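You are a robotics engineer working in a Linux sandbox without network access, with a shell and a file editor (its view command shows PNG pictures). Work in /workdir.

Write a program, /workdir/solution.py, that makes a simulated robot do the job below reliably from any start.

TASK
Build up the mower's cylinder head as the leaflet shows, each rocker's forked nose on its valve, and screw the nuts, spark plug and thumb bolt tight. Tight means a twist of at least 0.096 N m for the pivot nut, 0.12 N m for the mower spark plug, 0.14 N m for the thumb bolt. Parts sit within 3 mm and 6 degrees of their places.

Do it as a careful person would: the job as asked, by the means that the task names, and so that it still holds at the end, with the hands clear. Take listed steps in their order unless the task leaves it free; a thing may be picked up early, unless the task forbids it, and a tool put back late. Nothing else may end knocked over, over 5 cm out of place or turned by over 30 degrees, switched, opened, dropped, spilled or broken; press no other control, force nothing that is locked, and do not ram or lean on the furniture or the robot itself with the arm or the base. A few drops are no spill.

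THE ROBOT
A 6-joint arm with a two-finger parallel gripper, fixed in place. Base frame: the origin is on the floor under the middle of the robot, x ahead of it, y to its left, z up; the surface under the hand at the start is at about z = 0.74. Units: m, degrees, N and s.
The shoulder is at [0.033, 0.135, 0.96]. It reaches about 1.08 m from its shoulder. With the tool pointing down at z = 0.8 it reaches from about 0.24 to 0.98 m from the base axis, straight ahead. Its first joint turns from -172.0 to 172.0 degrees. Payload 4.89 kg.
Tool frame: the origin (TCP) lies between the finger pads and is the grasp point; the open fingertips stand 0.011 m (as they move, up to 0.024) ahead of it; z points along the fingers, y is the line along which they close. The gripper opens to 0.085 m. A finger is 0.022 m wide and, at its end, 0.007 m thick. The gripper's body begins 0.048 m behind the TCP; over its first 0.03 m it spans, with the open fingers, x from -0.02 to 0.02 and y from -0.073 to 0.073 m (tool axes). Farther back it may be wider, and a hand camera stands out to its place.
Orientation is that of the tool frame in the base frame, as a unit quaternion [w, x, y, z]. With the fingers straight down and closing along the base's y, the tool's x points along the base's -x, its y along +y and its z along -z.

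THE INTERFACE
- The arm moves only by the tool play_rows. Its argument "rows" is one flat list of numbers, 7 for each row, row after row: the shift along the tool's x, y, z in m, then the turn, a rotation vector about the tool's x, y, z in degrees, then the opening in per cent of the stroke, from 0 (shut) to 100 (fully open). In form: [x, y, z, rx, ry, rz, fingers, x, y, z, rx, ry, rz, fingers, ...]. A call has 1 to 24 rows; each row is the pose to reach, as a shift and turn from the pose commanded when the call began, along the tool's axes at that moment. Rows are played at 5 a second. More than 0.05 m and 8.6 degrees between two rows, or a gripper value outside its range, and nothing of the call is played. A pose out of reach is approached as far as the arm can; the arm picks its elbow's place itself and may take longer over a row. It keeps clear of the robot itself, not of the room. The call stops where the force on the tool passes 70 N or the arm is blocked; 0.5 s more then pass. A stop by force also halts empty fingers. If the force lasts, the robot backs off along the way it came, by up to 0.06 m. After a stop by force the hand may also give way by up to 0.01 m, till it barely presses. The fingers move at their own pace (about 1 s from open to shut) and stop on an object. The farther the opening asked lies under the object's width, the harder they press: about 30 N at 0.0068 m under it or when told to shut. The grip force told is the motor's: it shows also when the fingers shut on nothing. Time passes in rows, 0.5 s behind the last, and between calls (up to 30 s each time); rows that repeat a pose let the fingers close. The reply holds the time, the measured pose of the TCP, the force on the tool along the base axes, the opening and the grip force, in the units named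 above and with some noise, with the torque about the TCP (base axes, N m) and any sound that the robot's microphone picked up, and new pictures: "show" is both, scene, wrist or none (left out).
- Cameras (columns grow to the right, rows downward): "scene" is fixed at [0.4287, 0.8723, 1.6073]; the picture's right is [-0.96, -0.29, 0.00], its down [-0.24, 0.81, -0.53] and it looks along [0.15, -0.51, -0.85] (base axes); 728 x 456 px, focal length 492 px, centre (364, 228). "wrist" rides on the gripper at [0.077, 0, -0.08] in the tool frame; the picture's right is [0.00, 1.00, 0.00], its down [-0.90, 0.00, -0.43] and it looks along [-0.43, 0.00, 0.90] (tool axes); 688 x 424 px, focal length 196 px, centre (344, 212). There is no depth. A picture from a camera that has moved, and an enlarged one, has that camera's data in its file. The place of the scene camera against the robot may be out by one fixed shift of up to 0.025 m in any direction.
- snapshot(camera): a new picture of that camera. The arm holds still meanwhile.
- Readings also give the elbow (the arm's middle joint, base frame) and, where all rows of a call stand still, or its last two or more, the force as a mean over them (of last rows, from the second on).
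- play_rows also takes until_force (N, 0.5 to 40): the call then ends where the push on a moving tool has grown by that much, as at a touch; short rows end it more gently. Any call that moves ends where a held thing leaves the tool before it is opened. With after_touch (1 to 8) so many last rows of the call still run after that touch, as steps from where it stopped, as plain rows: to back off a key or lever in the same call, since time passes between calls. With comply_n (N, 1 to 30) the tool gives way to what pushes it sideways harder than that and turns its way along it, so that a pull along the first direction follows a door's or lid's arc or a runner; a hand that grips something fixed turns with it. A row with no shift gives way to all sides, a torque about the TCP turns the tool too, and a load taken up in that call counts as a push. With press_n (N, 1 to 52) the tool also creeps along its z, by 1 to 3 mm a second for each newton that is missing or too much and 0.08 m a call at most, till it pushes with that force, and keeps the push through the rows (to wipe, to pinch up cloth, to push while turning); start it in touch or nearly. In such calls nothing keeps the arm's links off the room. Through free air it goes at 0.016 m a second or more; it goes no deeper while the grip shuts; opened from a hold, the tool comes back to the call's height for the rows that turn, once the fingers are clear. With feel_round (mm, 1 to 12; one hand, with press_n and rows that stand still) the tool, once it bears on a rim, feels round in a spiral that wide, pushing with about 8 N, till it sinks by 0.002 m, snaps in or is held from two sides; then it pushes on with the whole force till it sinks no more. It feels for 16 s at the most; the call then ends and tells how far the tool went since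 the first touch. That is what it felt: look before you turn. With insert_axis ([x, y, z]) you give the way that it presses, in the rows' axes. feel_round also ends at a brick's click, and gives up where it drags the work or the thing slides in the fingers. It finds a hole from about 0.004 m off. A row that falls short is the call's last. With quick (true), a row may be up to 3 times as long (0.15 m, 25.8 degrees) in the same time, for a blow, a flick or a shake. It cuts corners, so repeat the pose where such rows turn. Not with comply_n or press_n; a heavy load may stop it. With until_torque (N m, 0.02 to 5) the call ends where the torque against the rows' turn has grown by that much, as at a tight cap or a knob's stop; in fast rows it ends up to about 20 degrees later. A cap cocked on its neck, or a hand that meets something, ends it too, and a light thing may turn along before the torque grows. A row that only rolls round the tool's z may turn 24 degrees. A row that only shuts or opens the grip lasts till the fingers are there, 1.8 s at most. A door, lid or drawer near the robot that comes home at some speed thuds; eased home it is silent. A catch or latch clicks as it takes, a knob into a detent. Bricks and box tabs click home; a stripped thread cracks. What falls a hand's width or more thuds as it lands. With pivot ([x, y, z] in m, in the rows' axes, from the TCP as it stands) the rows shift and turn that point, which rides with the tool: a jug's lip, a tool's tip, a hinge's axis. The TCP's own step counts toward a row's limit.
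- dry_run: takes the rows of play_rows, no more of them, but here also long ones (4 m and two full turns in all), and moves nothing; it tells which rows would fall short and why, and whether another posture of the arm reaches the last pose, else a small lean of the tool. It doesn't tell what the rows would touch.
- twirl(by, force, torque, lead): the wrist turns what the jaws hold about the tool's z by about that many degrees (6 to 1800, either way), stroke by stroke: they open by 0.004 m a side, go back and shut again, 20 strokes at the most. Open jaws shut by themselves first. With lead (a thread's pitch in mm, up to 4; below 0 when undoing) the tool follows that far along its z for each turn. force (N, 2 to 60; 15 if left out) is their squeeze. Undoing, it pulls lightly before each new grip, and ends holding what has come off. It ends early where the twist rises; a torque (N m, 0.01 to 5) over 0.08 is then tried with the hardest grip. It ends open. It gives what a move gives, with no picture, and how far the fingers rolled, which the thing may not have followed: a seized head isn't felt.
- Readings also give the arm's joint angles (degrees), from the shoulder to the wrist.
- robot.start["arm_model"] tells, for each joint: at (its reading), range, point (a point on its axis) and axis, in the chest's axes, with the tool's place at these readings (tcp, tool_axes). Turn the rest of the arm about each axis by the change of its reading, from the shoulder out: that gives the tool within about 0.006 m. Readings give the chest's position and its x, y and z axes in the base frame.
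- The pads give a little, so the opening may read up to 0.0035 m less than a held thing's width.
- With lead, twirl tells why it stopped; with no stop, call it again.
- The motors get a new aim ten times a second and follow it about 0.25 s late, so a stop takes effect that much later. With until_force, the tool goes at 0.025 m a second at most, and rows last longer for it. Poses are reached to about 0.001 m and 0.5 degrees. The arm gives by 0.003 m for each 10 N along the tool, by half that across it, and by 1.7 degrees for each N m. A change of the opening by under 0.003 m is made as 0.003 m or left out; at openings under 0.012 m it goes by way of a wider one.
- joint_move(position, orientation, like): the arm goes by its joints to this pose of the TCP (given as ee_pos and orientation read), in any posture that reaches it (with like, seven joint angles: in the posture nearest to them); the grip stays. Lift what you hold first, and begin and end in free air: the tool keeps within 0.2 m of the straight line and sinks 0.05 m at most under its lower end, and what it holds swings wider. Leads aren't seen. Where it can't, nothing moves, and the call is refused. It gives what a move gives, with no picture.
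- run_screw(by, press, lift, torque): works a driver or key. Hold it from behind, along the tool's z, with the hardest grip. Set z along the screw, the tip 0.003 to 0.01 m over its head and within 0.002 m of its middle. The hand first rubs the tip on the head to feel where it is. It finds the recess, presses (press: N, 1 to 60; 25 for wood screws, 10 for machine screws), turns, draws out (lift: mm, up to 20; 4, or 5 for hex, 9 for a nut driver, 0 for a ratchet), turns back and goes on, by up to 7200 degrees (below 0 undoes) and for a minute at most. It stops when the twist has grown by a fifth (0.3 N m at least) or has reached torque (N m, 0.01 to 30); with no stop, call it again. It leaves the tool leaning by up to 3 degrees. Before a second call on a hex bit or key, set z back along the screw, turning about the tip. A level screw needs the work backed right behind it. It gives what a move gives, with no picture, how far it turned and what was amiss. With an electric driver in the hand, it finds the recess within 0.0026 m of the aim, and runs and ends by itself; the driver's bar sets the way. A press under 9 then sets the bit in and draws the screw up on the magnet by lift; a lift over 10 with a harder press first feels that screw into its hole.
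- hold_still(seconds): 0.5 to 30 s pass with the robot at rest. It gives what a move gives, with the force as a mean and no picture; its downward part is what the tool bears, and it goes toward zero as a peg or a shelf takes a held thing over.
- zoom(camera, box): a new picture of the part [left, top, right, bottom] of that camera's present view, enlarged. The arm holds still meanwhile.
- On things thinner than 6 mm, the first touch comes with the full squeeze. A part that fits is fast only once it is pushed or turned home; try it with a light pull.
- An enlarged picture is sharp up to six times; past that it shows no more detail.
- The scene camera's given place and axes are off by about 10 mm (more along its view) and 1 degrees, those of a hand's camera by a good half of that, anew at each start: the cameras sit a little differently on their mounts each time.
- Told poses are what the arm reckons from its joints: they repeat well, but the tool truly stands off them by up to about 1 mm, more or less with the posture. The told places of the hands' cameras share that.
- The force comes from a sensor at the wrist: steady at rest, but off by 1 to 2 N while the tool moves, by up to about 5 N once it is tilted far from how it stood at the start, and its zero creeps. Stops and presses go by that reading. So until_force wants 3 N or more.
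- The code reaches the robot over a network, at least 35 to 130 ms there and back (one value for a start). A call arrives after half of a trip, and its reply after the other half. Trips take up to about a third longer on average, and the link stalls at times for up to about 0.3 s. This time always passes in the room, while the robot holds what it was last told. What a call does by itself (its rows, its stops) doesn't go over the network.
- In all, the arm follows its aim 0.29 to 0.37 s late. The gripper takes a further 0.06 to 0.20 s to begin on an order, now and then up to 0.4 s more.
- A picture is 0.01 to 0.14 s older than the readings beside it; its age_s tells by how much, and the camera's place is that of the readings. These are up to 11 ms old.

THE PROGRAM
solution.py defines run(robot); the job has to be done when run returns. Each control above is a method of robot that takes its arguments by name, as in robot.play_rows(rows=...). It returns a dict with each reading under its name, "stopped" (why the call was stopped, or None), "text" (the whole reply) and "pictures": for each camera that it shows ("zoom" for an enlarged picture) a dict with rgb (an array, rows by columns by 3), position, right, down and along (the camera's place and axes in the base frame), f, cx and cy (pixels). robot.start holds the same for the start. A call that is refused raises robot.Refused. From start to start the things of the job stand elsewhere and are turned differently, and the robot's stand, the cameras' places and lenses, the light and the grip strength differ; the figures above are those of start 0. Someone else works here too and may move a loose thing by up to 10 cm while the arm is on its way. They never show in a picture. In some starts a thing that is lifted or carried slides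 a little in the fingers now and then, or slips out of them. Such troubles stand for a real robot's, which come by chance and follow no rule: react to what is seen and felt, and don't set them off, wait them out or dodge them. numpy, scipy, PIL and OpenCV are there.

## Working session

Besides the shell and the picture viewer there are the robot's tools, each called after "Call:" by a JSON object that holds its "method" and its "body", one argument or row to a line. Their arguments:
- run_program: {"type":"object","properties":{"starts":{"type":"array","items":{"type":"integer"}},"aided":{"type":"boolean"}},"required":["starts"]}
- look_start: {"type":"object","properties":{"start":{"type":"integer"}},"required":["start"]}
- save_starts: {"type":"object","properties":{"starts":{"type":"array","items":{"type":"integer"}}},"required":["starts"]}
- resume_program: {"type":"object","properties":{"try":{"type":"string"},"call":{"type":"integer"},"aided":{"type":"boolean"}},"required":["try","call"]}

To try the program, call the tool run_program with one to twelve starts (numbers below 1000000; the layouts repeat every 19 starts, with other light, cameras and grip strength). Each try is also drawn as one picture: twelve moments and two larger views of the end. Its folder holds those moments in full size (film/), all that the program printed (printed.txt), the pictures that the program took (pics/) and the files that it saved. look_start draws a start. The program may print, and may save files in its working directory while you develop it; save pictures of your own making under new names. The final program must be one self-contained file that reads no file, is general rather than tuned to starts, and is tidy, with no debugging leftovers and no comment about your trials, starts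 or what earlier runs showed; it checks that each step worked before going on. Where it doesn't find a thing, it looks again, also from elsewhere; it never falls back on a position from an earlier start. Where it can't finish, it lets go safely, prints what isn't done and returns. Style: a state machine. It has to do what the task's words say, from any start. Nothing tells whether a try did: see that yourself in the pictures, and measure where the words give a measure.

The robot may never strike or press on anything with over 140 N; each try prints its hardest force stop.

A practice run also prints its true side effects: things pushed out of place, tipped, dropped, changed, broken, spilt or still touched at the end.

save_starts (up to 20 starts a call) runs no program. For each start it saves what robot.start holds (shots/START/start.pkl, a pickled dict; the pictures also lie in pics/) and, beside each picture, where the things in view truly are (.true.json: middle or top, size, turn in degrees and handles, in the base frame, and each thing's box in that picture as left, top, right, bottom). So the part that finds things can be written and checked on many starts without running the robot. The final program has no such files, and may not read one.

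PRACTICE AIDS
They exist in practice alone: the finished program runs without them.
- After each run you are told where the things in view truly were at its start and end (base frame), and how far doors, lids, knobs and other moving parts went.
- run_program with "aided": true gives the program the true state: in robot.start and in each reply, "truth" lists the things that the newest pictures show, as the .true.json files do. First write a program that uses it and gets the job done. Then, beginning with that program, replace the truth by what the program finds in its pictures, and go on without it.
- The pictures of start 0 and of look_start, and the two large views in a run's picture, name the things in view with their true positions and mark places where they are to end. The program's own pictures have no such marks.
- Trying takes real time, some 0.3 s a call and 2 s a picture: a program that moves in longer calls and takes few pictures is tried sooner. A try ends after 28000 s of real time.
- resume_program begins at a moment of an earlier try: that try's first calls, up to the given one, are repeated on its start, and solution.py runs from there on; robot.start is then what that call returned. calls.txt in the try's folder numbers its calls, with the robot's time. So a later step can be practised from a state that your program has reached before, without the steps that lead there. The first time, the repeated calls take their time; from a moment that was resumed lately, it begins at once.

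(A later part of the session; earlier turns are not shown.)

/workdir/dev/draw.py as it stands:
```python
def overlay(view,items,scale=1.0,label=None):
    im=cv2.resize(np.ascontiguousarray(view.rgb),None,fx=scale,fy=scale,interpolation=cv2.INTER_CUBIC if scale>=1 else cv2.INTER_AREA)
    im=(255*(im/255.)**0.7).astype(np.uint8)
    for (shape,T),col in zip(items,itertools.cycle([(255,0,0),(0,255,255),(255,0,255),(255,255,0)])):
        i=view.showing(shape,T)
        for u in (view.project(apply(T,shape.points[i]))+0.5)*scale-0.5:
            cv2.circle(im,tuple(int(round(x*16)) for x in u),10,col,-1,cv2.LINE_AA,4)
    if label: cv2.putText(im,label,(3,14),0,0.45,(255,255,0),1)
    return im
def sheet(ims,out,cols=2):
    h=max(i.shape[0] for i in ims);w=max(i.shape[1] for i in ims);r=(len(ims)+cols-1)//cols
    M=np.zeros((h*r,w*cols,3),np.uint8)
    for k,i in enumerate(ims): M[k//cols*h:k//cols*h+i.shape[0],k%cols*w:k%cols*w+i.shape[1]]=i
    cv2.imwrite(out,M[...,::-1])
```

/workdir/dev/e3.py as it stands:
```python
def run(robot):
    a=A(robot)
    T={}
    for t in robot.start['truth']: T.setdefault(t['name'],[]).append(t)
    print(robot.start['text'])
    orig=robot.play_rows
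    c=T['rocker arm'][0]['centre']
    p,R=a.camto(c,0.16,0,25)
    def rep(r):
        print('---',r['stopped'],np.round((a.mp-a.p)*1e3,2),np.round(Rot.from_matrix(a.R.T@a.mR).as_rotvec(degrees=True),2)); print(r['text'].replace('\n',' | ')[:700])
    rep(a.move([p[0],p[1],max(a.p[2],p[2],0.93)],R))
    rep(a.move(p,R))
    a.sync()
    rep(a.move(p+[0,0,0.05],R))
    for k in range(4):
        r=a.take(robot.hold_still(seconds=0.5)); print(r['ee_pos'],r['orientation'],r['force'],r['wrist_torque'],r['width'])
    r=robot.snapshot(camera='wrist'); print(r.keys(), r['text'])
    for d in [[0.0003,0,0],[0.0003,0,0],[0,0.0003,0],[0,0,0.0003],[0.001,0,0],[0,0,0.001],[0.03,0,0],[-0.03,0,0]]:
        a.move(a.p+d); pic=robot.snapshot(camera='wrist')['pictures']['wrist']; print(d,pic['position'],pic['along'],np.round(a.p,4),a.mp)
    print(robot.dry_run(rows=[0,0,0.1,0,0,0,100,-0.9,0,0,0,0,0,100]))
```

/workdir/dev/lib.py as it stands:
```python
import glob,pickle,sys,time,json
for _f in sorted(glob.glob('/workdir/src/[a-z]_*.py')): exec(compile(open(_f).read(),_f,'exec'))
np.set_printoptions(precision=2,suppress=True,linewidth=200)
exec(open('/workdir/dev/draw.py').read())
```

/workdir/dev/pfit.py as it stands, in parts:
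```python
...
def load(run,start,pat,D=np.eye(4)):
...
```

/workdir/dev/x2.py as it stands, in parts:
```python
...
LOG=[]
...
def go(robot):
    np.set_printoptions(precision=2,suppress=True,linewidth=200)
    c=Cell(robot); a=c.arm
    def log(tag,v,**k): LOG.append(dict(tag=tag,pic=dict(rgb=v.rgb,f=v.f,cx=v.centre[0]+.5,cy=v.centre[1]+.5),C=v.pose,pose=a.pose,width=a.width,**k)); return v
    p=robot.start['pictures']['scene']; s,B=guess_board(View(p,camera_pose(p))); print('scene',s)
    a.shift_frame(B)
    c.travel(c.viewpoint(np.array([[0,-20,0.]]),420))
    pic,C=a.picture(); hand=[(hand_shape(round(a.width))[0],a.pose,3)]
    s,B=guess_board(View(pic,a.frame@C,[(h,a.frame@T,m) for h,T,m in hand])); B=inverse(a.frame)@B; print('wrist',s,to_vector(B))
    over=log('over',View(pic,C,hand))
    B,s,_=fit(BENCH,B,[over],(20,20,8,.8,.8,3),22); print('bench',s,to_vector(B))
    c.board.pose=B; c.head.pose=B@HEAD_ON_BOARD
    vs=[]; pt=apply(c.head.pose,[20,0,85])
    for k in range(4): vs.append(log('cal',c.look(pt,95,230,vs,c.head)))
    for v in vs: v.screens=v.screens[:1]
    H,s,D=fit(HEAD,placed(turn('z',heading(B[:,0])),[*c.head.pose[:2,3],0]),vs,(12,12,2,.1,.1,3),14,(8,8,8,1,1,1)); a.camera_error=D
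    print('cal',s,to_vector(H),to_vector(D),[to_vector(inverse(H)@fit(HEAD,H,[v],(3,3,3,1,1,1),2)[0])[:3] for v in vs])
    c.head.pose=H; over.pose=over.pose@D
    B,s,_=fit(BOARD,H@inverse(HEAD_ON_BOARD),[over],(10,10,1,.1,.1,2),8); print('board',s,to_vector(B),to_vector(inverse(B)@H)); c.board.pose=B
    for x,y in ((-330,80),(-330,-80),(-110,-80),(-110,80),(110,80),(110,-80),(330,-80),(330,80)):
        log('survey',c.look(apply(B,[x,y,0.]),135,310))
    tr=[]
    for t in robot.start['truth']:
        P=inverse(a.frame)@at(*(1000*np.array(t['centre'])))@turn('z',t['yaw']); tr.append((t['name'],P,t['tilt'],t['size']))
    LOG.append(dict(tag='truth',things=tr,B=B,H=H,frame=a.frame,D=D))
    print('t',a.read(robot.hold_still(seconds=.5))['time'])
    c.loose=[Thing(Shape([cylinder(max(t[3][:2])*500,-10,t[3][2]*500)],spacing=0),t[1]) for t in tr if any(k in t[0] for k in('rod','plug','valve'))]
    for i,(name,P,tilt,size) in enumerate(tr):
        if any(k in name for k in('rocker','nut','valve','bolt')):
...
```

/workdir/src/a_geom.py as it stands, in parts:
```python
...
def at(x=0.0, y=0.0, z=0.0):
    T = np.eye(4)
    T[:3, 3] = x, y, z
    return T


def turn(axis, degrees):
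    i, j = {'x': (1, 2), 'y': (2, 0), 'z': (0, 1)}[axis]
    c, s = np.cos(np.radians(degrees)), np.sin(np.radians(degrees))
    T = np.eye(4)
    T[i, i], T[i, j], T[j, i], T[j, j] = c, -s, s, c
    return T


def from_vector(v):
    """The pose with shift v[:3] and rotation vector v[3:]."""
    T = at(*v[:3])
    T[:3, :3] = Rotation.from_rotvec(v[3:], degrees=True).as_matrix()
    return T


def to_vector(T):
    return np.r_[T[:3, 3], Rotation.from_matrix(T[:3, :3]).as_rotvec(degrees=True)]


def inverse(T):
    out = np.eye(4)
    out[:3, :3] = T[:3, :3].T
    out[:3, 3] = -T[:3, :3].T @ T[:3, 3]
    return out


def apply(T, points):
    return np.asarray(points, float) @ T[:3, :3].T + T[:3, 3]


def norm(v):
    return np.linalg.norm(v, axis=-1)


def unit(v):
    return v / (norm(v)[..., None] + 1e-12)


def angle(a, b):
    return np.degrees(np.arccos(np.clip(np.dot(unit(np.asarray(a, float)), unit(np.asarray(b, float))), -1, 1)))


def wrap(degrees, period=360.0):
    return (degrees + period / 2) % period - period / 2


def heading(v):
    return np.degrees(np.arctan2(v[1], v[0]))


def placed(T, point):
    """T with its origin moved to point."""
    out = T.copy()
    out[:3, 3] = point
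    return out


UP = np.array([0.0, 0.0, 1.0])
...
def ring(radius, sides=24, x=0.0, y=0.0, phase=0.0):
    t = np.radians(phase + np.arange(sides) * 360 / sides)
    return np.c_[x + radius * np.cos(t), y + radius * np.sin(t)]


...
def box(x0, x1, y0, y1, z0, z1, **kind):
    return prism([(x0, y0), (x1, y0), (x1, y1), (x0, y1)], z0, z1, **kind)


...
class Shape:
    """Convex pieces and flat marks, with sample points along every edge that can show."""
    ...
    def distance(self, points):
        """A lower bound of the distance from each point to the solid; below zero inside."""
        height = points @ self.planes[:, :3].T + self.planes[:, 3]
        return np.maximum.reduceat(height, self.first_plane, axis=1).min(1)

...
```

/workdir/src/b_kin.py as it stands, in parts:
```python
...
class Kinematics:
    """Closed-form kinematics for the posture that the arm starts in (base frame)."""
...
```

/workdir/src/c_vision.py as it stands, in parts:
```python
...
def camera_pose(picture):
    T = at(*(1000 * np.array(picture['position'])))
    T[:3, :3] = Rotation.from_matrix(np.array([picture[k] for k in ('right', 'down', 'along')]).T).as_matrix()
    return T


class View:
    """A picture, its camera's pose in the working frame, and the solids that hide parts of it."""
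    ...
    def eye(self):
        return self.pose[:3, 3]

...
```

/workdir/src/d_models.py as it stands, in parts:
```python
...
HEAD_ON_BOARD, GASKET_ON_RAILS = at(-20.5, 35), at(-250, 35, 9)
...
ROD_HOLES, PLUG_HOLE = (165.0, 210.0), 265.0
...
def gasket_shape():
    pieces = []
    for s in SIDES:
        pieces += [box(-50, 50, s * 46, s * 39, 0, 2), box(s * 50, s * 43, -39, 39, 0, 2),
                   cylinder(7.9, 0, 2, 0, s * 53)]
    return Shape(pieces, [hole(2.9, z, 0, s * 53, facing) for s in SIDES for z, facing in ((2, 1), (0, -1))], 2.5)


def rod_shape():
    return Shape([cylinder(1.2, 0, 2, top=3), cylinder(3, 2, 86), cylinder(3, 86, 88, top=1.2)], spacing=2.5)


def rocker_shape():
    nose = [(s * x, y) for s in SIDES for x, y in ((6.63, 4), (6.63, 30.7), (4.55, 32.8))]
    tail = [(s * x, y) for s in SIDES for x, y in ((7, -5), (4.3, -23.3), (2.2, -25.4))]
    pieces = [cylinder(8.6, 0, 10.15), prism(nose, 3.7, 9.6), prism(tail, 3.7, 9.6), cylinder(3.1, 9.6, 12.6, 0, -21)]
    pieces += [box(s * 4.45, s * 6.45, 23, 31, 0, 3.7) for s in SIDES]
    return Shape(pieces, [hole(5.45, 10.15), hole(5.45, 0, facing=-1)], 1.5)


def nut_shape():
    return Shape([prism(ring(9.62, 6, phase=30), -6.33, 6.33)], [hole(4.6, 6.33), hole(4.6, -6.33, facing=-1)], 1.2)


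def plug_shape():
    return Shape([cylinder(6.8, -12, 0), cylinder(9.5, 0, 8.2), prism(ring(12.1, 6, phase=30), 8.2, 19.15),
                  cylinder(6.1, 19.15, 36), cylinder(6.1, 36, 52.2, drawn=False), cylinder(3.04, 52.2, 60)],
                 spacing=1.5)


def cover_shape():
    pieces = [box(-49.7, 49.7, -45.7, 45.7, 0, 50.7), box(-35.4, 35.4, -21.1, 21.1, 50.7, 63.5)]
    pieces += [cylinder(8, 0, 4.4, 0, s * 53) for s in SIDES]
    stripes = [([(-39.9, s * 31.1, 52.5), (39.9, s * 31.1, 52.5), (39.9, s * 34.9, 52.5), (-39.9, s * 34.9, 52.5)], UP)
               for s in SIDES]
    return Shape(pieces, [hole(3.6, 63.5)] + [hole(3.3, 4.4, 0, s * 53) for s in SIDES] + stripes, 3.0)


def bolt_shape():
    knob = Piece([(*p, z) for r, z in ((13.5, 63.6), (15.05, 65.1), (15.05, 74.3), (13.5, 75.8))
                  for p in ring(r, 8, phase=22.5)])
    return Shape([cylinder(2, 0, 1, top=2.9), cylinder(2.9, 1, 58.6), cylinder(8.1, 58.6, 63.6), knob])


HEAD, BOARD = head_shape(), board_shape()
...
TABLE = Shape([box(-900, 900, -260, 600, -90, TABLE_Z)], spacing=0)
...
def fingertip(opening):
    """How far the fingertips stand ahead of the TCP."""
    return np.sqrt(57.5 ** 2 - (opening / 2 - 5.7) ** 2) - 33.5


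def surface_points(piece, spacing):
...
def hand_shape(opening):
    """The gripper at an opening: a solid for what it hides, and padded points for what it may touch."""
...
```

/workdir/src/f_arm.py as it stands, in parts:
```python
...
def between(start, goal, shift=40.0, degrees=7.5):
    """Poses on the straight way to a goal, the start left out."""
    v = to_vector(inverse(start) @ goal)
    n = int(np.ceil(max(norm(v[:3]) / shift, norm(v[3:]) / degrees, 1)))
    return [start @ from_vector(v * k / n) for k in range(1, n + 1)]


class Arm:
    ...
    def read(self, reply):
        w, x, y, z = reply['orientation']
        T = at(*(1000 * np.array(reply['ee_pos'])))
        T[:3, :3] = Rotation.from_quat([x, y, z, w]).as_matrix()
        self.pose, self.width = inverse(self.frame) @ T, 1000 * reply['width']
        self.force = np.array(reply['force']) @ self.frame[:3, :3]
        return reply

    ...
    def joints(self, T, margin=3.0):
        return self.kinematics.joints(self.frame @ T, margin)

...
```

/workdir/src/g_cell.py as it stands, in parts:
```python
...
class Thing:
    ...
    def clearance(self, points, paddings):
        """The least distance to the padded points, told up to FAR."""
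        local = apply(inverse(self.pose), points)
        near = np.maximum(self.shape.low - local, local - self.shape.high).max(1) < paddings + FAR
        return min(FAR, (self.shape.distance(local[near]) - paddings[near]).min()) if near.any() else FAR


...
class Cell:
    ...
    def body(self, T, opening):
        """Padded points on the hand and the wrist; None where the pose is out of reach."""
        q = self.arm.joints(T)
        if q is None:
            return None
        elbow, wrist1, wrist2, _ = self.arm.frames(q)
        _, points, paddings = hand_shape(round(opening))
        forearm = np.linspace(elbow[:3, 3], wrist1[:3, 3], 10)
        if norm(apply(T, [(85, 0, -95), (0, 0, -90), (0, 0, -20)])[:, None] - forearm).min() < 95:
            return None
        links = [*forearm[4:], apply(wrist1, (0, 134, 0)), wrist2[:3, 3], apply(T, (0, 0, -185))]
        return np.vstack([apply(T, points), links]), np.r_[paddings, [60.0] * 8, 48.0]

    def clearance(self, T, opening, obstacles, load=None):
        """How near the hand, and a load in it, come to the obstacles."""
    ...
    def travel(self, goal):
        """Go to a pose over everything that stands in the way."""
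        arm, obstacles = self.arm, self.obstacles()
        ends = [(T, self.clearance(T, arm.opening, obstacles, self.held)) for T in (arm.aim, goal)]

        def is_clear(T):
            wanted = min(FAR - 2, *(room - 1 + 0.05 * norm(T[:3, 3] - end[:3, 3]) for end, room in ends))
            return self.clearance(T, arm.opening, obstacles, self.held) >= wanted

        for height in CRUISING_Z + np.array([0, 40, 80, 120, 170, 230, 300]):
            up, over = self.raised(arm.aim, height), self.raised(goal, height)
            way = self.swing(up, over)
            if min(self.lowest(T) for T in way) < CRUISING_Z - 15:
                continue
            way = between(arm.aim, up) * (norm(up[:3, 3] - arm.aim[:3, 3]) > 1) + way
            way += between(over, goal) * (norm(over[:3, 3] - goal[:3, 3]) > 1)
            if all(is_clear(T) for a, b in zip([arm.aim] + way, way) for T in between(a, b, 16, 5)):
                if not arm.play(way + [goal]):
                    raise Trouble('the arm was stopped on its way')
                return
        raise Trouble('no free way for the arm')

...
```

```bash
cd /workdir; python3 - <<'EOF'
p='/workdir/src/g_cell.py'; s=open(p).read()
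s=s.replace("""            way = between(arm.aim, up) * (norm(up[:3, 3] - arm.aim[:3, 3]) > 1) + way
            way += between(over, goal) * (norm(over[:3, 3] - goal[:3, 3]) > 1)
""","""            way = between(arm.aim, up) + way + between(over, goal)
""")
open(p,'w').write(s)
EOF
cat > dev/mock.py <<'EOF'
"""Offline stand-in for the robot: kinematic moves, flat-shaded pictures, crude grasping. Use after dev/lib.py."""
from scipy.spatial.transform import Rotation as Rot
COL=dict(board=(105,118,128),table=(105,150,118),rack=(225,175,105),head=(165,165,162),base=(55,70,100),gasket=(70,160,100),rod=(150,150,145),rocker=(175,135,40),
         nut=(48,48,52),plug=(215,215,208),cover=(32,32,33),bolt=(225,85,20),hand=(28,28,27),steel=(140,140,138),dark=(50,50,55))
def faces_of(piece):
    if not hasattr(piece,'_f'):
        F=[]
        for pl in piece.planes:
            on=piece.corners[np.abs(piece.corners@pl[:3]+pl[3])<2e-2]
            if len(on)<3: continue
            c=on.mean(0); a=unit(on[0]-c); b=np.cross(pl[:3],a); F.append((pl[:3],on[np.argsort(np.arctan2((on-c)@b,(on-c)@a))]))
        piece._f=F
    return piece._f
def render(items,C,f,cx,cy,W,H,rng):
    ss=2; f*=ss; cx=cx*ss-.5; cy=cy*ss-.5; W*=ss; H*=ss
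    inv=np.zeros((H,W),np.float32); im=np.full((H,W,3),150,np.float32)
    for polys,T in items:
        M=inverse(C)@T
        for n,P,col in polys:
            p=apply(M,P); nc=M[:3,:3]@n; d=nc@p[0]
            if d>=-1e-6: continue
            if p[:,2].min()<8:
                q=[]
                for a,b in zip(p,np.roll(p,-1,0)):
                    if a[2]>=8: q.append(a)
                    if (a[2]>=8)!=(b[2]>=8): q.append(a+(b-a)*(8-a[2])/(b[2]-a[2]))
                if len(q)<3: continue
                p=np.array(q)
            u=f*p[:,:2]/p[:,2:]+(cx,cy); lo=np.clip(np.floor(u.min(0)),0,(W,H)).astype(int); hi=np.clip(np.ceil(u.max(0))+1,0,(W,H)).astype(int)
            if (hi<=lo).any(): continue
            X=np.arange(lo[0],hi[0],dtype=np.float32)[None]; Y=np.arange(lo[1],hi[1],dtype=np.float32)[:,None]
            if len(u)>8 or np.abs(u).max()<6000:
                m=np.zeros((hi[1]-lo[1],hi[0]-lo[0]),np.uint8); cv2.fillConvexPoly(m,np.round((u-lo)*16).astype(np.int32),1,8,4); m=m>0
            else:
                m=np.ones((hi[1]-lo[1],hi[0]-lo[0]),bool); s=np.sign(np.sum(u[:,0]*np.roll(u[:,1],-1)-u[:,1]*np.roll(u[:,0],-1)))
                for a,b in zip(u,np.roll(u,-1,0)): m&=s*((b[0]-a[0])*(Y-a[1])-(b[1]-a[1])*(X-a[0]))>=0
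            iz=(nc[0]*(X-cx)/f+nc[1]*(Y-cy)/f+nc[2])/d
            sl=np.s_[lo[1]:hi[1],lo[0]:hi[0]]; m&=iz>inv[sl]; inv[sl][m]=iz[m]
            nw=T[:3,:3]@n; im[sl][m]=np.array(col)*(0.62+0.33*nw[2]+0.13*nw[0]+0.08*nw[1])
    im=cv2.resize(im,None,fx=1/ss,fy=1/ss,interpolation=cv2.INTER_AREA)
    return np.clip(cv2.GaussianBlur(im,(0,0),.6)+rng.normal(0,1.2,im.shape),0,255).astype(np.uint8)
def polys(shape,col,special={},holes=()):
    out=[(n,P,COL[special.get(i,col)]) for i,p in enumerate(shape.pieces) for n,P in faces_of(p)]
    for r,z,x,y,s in holes: out.append((np.array([0,0,s*1.]),np.c_[ring(r,20,x,y),np.full(20,z+s*.03)],(18,18,18) if col in('nut','cover') else (60,60,60)))
    return out
LOOKS=dict(gasket=(gasket_shape(),{},[(2.9,z,0,y,s) for y in(-53,53) for z,s in((2,1),(0,-1))]),rod=(rod_shape(),{},[]),rocker=(rocker_shape(),{3:'dark'},[(5.45,10.15,0,0,1),(5.45,0,0,0,-1)]),
  nut=(nut_shape(),{},[(4.6,6.33,0,0,1),(4.6,-6.33,0,0,-1)]),plug=(plug_shape(),{0:'steel',1:'steel',2:'steel',5:'steel'},[]),cover=(cover_shape(),{},[(3.6,63.5,0,0,1)]),bolt=(bolt_shape(),{0:'steel',1:'steel'},[]))
POLYS={k:polys(S,k,sp,h) for k,(S,sp,h) in LOOKS.items()}
POLYS['board']=polys(BOARD,'board',{1:'rack',2:'rack',3:'rack'},[(4,30,x,-90,1) for x in(165,210,325)])
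POLYS['table']=polys(Shape([box(-700,700,-200,500,-50,-12)],spacing=0),'table')
POLYS['head']=polys(HEAD,'head',{2:'base',8:'dark',10:'dark',11:'dark',17:'dark',19:'dark',20:'dark'},[(5.3,100,0,0,1),(8.45,78,88,0,1),(5,78,-26,-24,1),(5,78,26,-24,1)])
SEATS=dict(gasket=[at(z=84)],rod=[at(x,-24,21.7) for x in(-26,26)],rocker=[at(x,-3,106) for x in(-26,26)],nut=[at(x,-3,122.5) for x in(-26,26)],plug=[at(88,0,78)],cover=[at(z=86)],bolt=[at(z=91.4)])
RIDE=dict(nut=8.5,plug=10.5,bolt=7.)
def settle_dir(S,u):
    com=S.middle; P=S.corners[ConvexHull(S.corners).vertices]-com; rng=np.random.default_rng(0); h=lambda u:(-P@u.T).max(0)
    for step in (.05,)*60+(.01,)*25+(.002,)*25:
        c=unit(u+step*unit(rng.normal(size=(60,3)))); k=h(c).argmin()
        if h(c)[k]<h(u[None])[0]: u=c[k]
    return u
def align(u,v): return np.block([[Rot.align_vectors([v],[u])[0].as_matrix(),np.zeros((3,1))],[np.zeros((1,3)),1]])
class Body:
    def __init__(s,name,T): s.name,s.T,s.S,s.seat,s.tight=name,T,LOOKS[name][0],None,False
class Mock:
    class Refused(Exception): pass
    def __init__(s,layout,seed=0,scatter=False,verbose=True,drop=0.):
        s.rng=np.random.default_rng(seed); st=pickle.load(open(f'/workdir/shots/{layout}/start.pkl','rb')); s.st=st; s.verbose=verbose; s.drop=drop
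        tr=list({(t['name'],tuple(t['centre'])):t for c in('scene','wrist') for t in json.load(open(f'/workdir/shots/{layout}/pics/000_{c}.true.json'))['things']}.values())
        g=[t for t in tr if 'gasket' in t['name']][0]; s.B=B=at(*(1000*np.array(g['centre'])))@turn('z',g['yaw'])@at(250,-35,-10); s.H=B@HEAD_ON_BOARD
        s.kin=Kinematics(st); q=st['orientation']; s.T=at(*(1000*np.array(st['ee_pos']))); s.T[:3,:3]=Rot.from_quat(q[1:]+q[:1]).as_matrix()
        s.mount=inverse(s.T)@camera_pose(st['pictures']['wrist']); s.D=from_vector(s.rng.normal(size=6)*(3,4,4,.4,.4,.4))
        s.bodies=[Body('gasket',B@GASKET_ON_RAILS),Body('plug',B@at(265,-90,30))]+[Body('rod',B@at(x,-91,3)@turn('x',-3)) for x in ROD_HOLES]
        for t in tr:
            n=next((k for k in('rocker','nut','bolt') if k in t['name']),'cover' if 'valve' in t['name'] else None)
            if n:
                R=turn('z',t['yaw'])@turn('y',t['tilt']) if n!='nut' or not t['tilt'] else turn('z',t['yaw'])@turn('y',90)
                b=Body(n,placed(R,1000*np.array(t['centre']))@at(*-LOOKS[n][0].middle)); s.bodies.append(b)
                if n=='bolt' or t['tilt']: s.land(b,keep=True)
        if scatter:
            s.bodies=s.bodies[:4]
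            for n in('cover','bolt','rocker','rocker','nut','nut'): s.bodies.append(Body(n,np.eye(4))); s.scatter(s.bodies[-1])
        s.width=85.3; s.held=None; s.t=0; s.calls=0; s.pics=0; s.notes=[]
        s.start=dict(st); s.start['pictures']=dict(scene=st['pictures']['scene'],wrist=s.shot(None)); s.start['truth']=tr
    def scatter(s,b,near=None):
        while True:
            p=np.r_[s.rng.uniform(-390,390),s.rng.uniform(-165,140),20] if near is None else np.r_[apply(inverse(s.B),near)[:2]+s.rng.uniform(-70,70,2),20]
            if b.name=='cover' and near is None: p=np.r_[s.rng.uniform(195,335),s.rng.uniform(0,105),20]
            if p[1]<-165 or p[1]>150 or abs(p[0])>400: continue
            R=turn('z',s.rng.uniform(0,360))
            if b.name in('bolt','rod','plug') or b.name in('nut','rocker') and s.rng.random()<.4: R=R@from_vector(np.r_[0,0,0,s.rng.normal(size=3)*90])
            b.T=s.B@placed(R,p)@at(*-b.S.middle); s.land(b); P=apply(b.T,b.S.points[::2]); L=apply(inverse(s.B),P)
            on=(np.abs(L[:,:2])<(369,134.5)).all(1)
            others=[(HEAD,s.H),(Shape(BOARD.pieces[1:],spacing=0),s.B)]+[(o.S,o.T) for o in s.bodies if o is not b]
            if (on.all() or not on.any() or b.name=='cover') and norm(apply(b.T,b.S.middle)[:2])<(985 if b.name=='cover' else 1000) and min(S.distance(apply(inverse(T),P)).min() for S,T in others)>12 and norm(apply(inverse(s.B@GASKET_ON_RAILS),apply(b.T,b.S.middle))[:2])>60: return
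    def land(s,b,keep=False):
        if not keep:
            u=b.T[2,:3]; b.T=placed(b.T@align(settle_dir(b.S,u),u),[0,0,0])@at(*-b.S.middle)+np.c_[np.zeros((4,3)),np.r_[apply(b.T,b.S.middle),0]]
        L=apply(inverse(s.B)@b.T,np.vstack([b.S.corners,b.S.points])); floor=np.where((np.abs(L[:,:2])<(369,134.5)).all(1),0,-12); b.T=at(z=(floor-L[:,2]).max())@b.T
    def note(s,*a):
        s.notes.append(' '.join(map(str,a)))
        if s.verbose: print('   [mock]',*a)
    def shot(s,box_):
        p=s.st['pictures']['wrist']; H,W=p['rgb'].shape[:2]; f,cx,cy=p['f'],p['cx'],p['cy']; s.pics+=1
        if box_ is not None: k=W/(box_[2]-box_[0]); f,cx,cy=f*k,(cx-box_[0])*k,(cy-box_[1])*k
        hs=hand_shape(round(s.width))[0]; C=s.T@s.mount
        items=[(POLYS['table'],s.B),(POLYS['board'],s.B),(POLYS['head'],s.H),(polys(Shape(hs.pieces[:4],spacing=0),'hand'),s.T)]+[(POLYS[b.name],b.T) for b in s.bodies]
        return dict(rgb=render(items,C@s.D,f,cx,cy,W,H,s.rng),position=C[:3,3]/1000,right=C[:3,0],down=C[:3,1],along=C[:3,2],f=f,cx=cx,cy=cy)
    def snapshot(s,camera): return dict(pictures={camera:s.shot(None) if camera=='wrist' else s.st['pictures']['scene']})
    def zoom(s,camera,box): return dict(pictures=dict(zoom=s.shot(box)))
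    def reply(s,stopped=None,text='',**k):
        s.calls+=1; q=Rot.from_matrix(s.T[:3,:3]).as_quat()
        return {'stopped':stopped,'text':text,'time':s.t,'ee_pos':(s.T[:3,3]/1000).round(4).tolist(),'orientation':np.roll(q,1).round(3).tolist(),'force':[0,0,0.],'mean force':[0,0,0.],'wrist_torque':[0,0,0.],'width':s.width/1000,'grip_force':0,**k}
    def hold_still(s,seconds): s.t+=seconds; return s.reply()
    def seat_of(s,b):
        for Z in SEATS[b.name]:
            Z=s.H@Z; P=b.T@(at(z=88)@turn('x',180) if b.name=='rod' and b.T[2,2]<0 else at(z=2)@turn('x',180) if b.name=='gasket' and b.T[2,2]<0 else turn('x',180) if b.name=='nut' and b.T[2,2]<0 else np.eye(4))
            e=inverse(Z)@P; yaw=wrap(heading(e[:,0]),dict(gasket=180,cover=180,rocker=360).get(b.name,1e-6))
            if norm(e[:2,3])<1.5 and angle(e[:3,2],UP)<6 and abs(yaw)<5 and e[2,3]<70: return Z,e[2,3]
        return None,0
    def set_opening(s,w):
        if s.held is not None:
            if w>s.width+1: b=s.held[0]; s.held=None; s.width=w; s.let_go(b)
            return
        if w<s.width:
            for b in s.bodies:
                P=apply(inverse(s.T)@b.T,np.vstack([surface_points(p,1.5) for p in b.S.pieces])) if norm(b.T[:3,3]-s.T[:3,3])<130 else np.zeros((0,3))
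                P=P[(np.abs(P[:,1])<s.width/2+.5)&(np.abs(P[:,0])<11)&(P[:,2]>-14)]
                if len(P): P=P[P[:,2]<fingertip(np.ptp(P[:,1]))]
                if len(P)>3 and np.ptp(P[:,1])>w:
                    s.width=np.ptp(P[:,1]); mid=(P[:,1].max()+P[:,1].min())/2
                    if abs(mid)>1.5: s.note('off-centre grasp',b.name,round(mid,1))
                    if b.seat is None: b.T=s.T@at(y=-mid)@inverse(s.T)@b.T
                    s.held=(b,inverse(s.T)@b.T); return
        s.width=w
    def let_go(s,b):
        Z,h=s.seat_of(b)
        if Z is not None:
            b.seat=Z; rest=min(h,RIDE.get(b.name,0)) if b.name in RIDE else 0
            if h-rest>3: s.note(b.name,'let go',round(h-rest,1),'above its rest')
            b.T=at(z=rest-h)@b.T
        else:
            z=apply(b.T,b.S.middle)[2]; b.seat=None; s.land(b); s.note(b.name,'set down, fell',round(z-apply(b.T,b.S.middle)[2],1),'up',b.T[2,:3].round(2))
    def depth(s):
        _,P,pad=hand_shape(round(s.width)); P=apply(s.T,P); out=[]
        solids=[('board',BOARD,s.B),('table',TABLE,s.B),('head',HEAD,s.H)]+[(b.name,b.S,b.T) for b in s.bodies if s.held is None or b is not s.held[0]]
        for n,S,T in solids: out.append((Thing(S,T).clearance(P,0*pad),'hand-'+n))
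        if s.held:
            b=s.held[0]; Z,h=s.seat_of(b)
            if Z is not None: out.append((h-(RIDE.get(b.name,0) if not hasattr(b,'run') else h),b.name+'-seat'))
            elif not(b.name in('rod','plug') and abs(apply(inverse(s.B),b.T[:3,3])[1]+90)<6):
                P=apply(b.T,np.vstack([b.S.corners,b.S.points]))
                for n,S,T in solids: out.append((Thing(S,T).clearance(P,np.zeros(len(P)))+.5,b.name+'-'+n))
        return min(out)
    def move(s,T):
        s.T=T
        if s.held: s.held[0].T=T@s.held[1]
    def play_rows(s,rows,until_force=None,press_n=None,insert_axis=None,**k):
        rows=np.array(rows).reshape(-1,7); assert 1<=len(rows)<=24 and np.isfinite(rows).all(); T0=s.T; prev=np.eye(4)
        for r in rows:
            M=from_vector(np.r_[1000*r[:3],r[3:6]]); v=to_vector(inverse(prev)@M); prev=M
            if norm(v[:3])>50 or norm(v[3:])>8.6 or not 0<=r[6]<=100: raise s.Refused(f'row too long {v}')
        for r in rows:
            T=T0@from_vector(np.r_[1000*r[:3],r[3:6]]); s.t+=.2
            if s.kin.joints(T,0) is None: s.note('out of reach'); return s.reply(text='out of reach')
            if not np.allclose(T,s.T,atol=1e-6):
                for U in between(s.T,T,.4 if until_force else 25):
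                    back=s.T; s.move(U); d,what=s.depth()
                    if until_force and d<-.05 and U[2,3]<back[2,3]: s.move(back); return s.reply('touch')
                    if d<-1: s.note('COLLISION',what,round(d,1))
                if s.held and s.held[0].seat is not None and s.seat_of(s.held[0])[0] is None: s.held[0].seat=None
                if s.held and s.rng.random()<s.drop and s.held[0].seat is None:
                    b=s.held[0]; s.held=None; s.scatter(b,b.T[:3,3]); s.width=r[6]*.853; s.note(b.name,'SLIPPED OUT'); return s.reply('the held thing left the tool')
            s.set_opening(r[6]*.853)
        if press_n:
            way=s.T[:3,:3]@unit(np.array(insert_axis or (0,0,1.)))
            for _ in range(30):
                back=s.T; s.move(at(*(.2*way))@s.T)
                if s.depth()[0]<-.05: s.move(back); break
        s.t+=.5; return s.reply()
    def twirl(s,by,force=15,torque=None,lead=0):
        s.set_opening(0); s.t+=60
        if s.held is None: s.note('twirl on nothing'); return s.reply(**{'fingers rolled':min(by,1000)})
        b=s.held[0]; Z,h=s.seat_of(b); b.run=1
        if Z is None or angle(-s.T[:3,2],UP)>4: s.note('BAD twirl'); way=0
        else: way=min(h,min(by,1000)/360*1.25)
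        s.move(at(z=-way)@s.T); s.set_opening(s.width+9); b.tight=Z is not None and h-way<1e-3
        return s.reply('the twist at the wrist rose to the torque asked for' if b.tight else None,**{'fingers rolled':way/1.25*360})
    def verdict(s): return [b.name for b in s.bodies if b.seat is None or b.name in RIDE and not b.tight]
EOF
cat > dev/t_mock0.py <<'EOF'
exec(open('/workdir/dev/lib.py').read()); exec(open('/workdir/dev/mock.py').read()); exec(open('/workdir/dev/x2.py').read())
for l in map(int,sys.argv[1:]):
    t=time.time(); m=Mock(l); LOG.clear(); go(m); print(l,time.time()-t,m.calls,m.pics,to_vector(m.D))
sheet([overlay(View(l['pic'],l['C']),[],.4,l['tag']) for l in LOG if 'pic' in l][:20],'/workdir/v/a.png',4)
EOF
python3 dev/t_mock0.py 8 7 1
```

```text
scene 2.10115
wrist 1.9751582 [12.  0.  0.  0.  0.  0.]
bench 0.7522764156378203 [10.08 -0.42  3.18  0.23 -0.06  0.21]
cal 0.6776114720604111 [-8.48 35.01  0.06  0.01 -0.01  0.05] [ 0.37 -0.61  2.75  0.03 -0.21  0.1 ] [array([ 0.  , -0.01, -0.01]), array([0.08, 0.02, 0.05]), array([-0.03,  0.03,  0.05]), array([ 0.  , -0.01, -0.01])]
board 0.697982373395673 [12.11  0.14  0.31  0.02 -0.01  0.02] [-20.58  34.87  -0.26  -0.01   0.     0.03]
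t 29.999999999999947
8 9.678138017654419 26 26 [ 0.38 -0.53  2.56  0.04 -0.21  0.14]
scene 1.9293396
wrist 1.7257326 [-33.94   0.     0.     0.     0.     0.  ]
bench 0.6739638450841683 [-31.09  -2.77   3.81  -0.11   0.05   0.4 ]
cal 0.6992625751767657 [-52.64  34.7    0.04   0.02   0.02  -0.04] [ 0.47 -0.64  2.78  0.03 -0.24  0.17] [array([-0.03, -0.02, -0.01]), array([-0.03, -0.01,  0.06]), array([0.  , 0.05, 0.05]), array([ 0.  ,  0.08, -0.05])]
board 0.6586685157341391 [-32.37  -0.8    0.27   0.03   0.01   0.12] [-20.2   35.54  -0.25  -0.01   0.01  -0.15]
t 31.699999999999942
7 9.685687065124512 27 26 [ 0.38 -0.53  2.56  0.04 -0.21  0.14]
scene 1.674474
wrist 2.2278478 [-12.93 -17.35   0.     0.     0.    -3.  ]
bench 0.7376146275482628 [-15.97 -17.81   3.5    0.19   0.16  -2.69]
cal 0.7031345904223829 [-33.54  18.78   0.05  -0.    -0.    -3.02] [ 0.38 -0.56  2.78  0.04 -0.22  0.16] [array([ 0.  , -0.04,  0.01]), array([0.01, 0.04, 0.02]), array([ 0.01,  0.02, -0.01]), array([ 0.  , -0.01, -0.01])]
board 0.7270863334507001 [-15.29 -17.17   0.38   0.01  -0.01  -2.97] [-20.09  34.96  -0.33  -0.01   0.    -0.05]
t 28.599999999999948
1 9.587213277816772 26 26 [ 0.38 -0.53  2.56  0.04 -0.21  0.14]
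```

View /workdir/v/a.png

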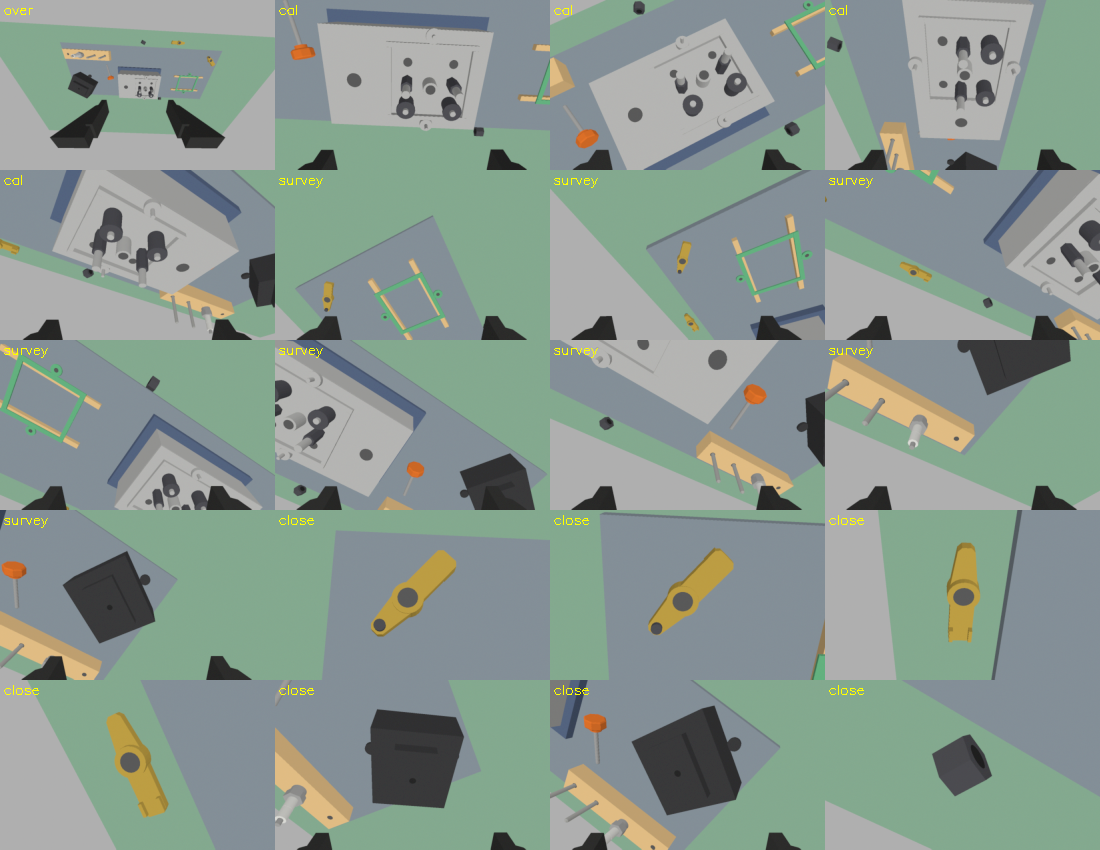

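```bash
cd /workdir; sed -i 's/,135,310))/,165,310))/; s/print(.scene.,s)/pass/; s/; print(.wrist.,s,to_vector(B))//; s/; print(.bench.,s,to_vector(B))//' dev/x2.py; sed -i "s/^    print('cal',s.*/    print('cal',round(s,2),to_vector(D),np.abs([to_vector(inverse(H)@fit(HEAD,H,[v],(3,3,3,1,1,1),2)[0])[:3] for v in vs]).max(0))/; s/print('board',s,to_vector(B),to_vector(inverse(B)@H))/print('board',round(s,2),to_vector(inverse(B)@H))/; s/^    print('t',a.read.*//" dev/x2.py; python3 dev/t_mock0.py 3; cat src/[a-g]_*.py dev/x2.py > solution.py
```

```text
cal 0.7 [ 0.47 -0.6   2.76  0.03 -0.24  0.15] [0.09 0.06 0.08]
board 0.72 [-20.6   34.81  -0.33  -0.     0.03  -0.03]
3 10.569307565689087 25 26 [ 0.38 -0.53  2.56  0.04 -0.21  0.14]
```

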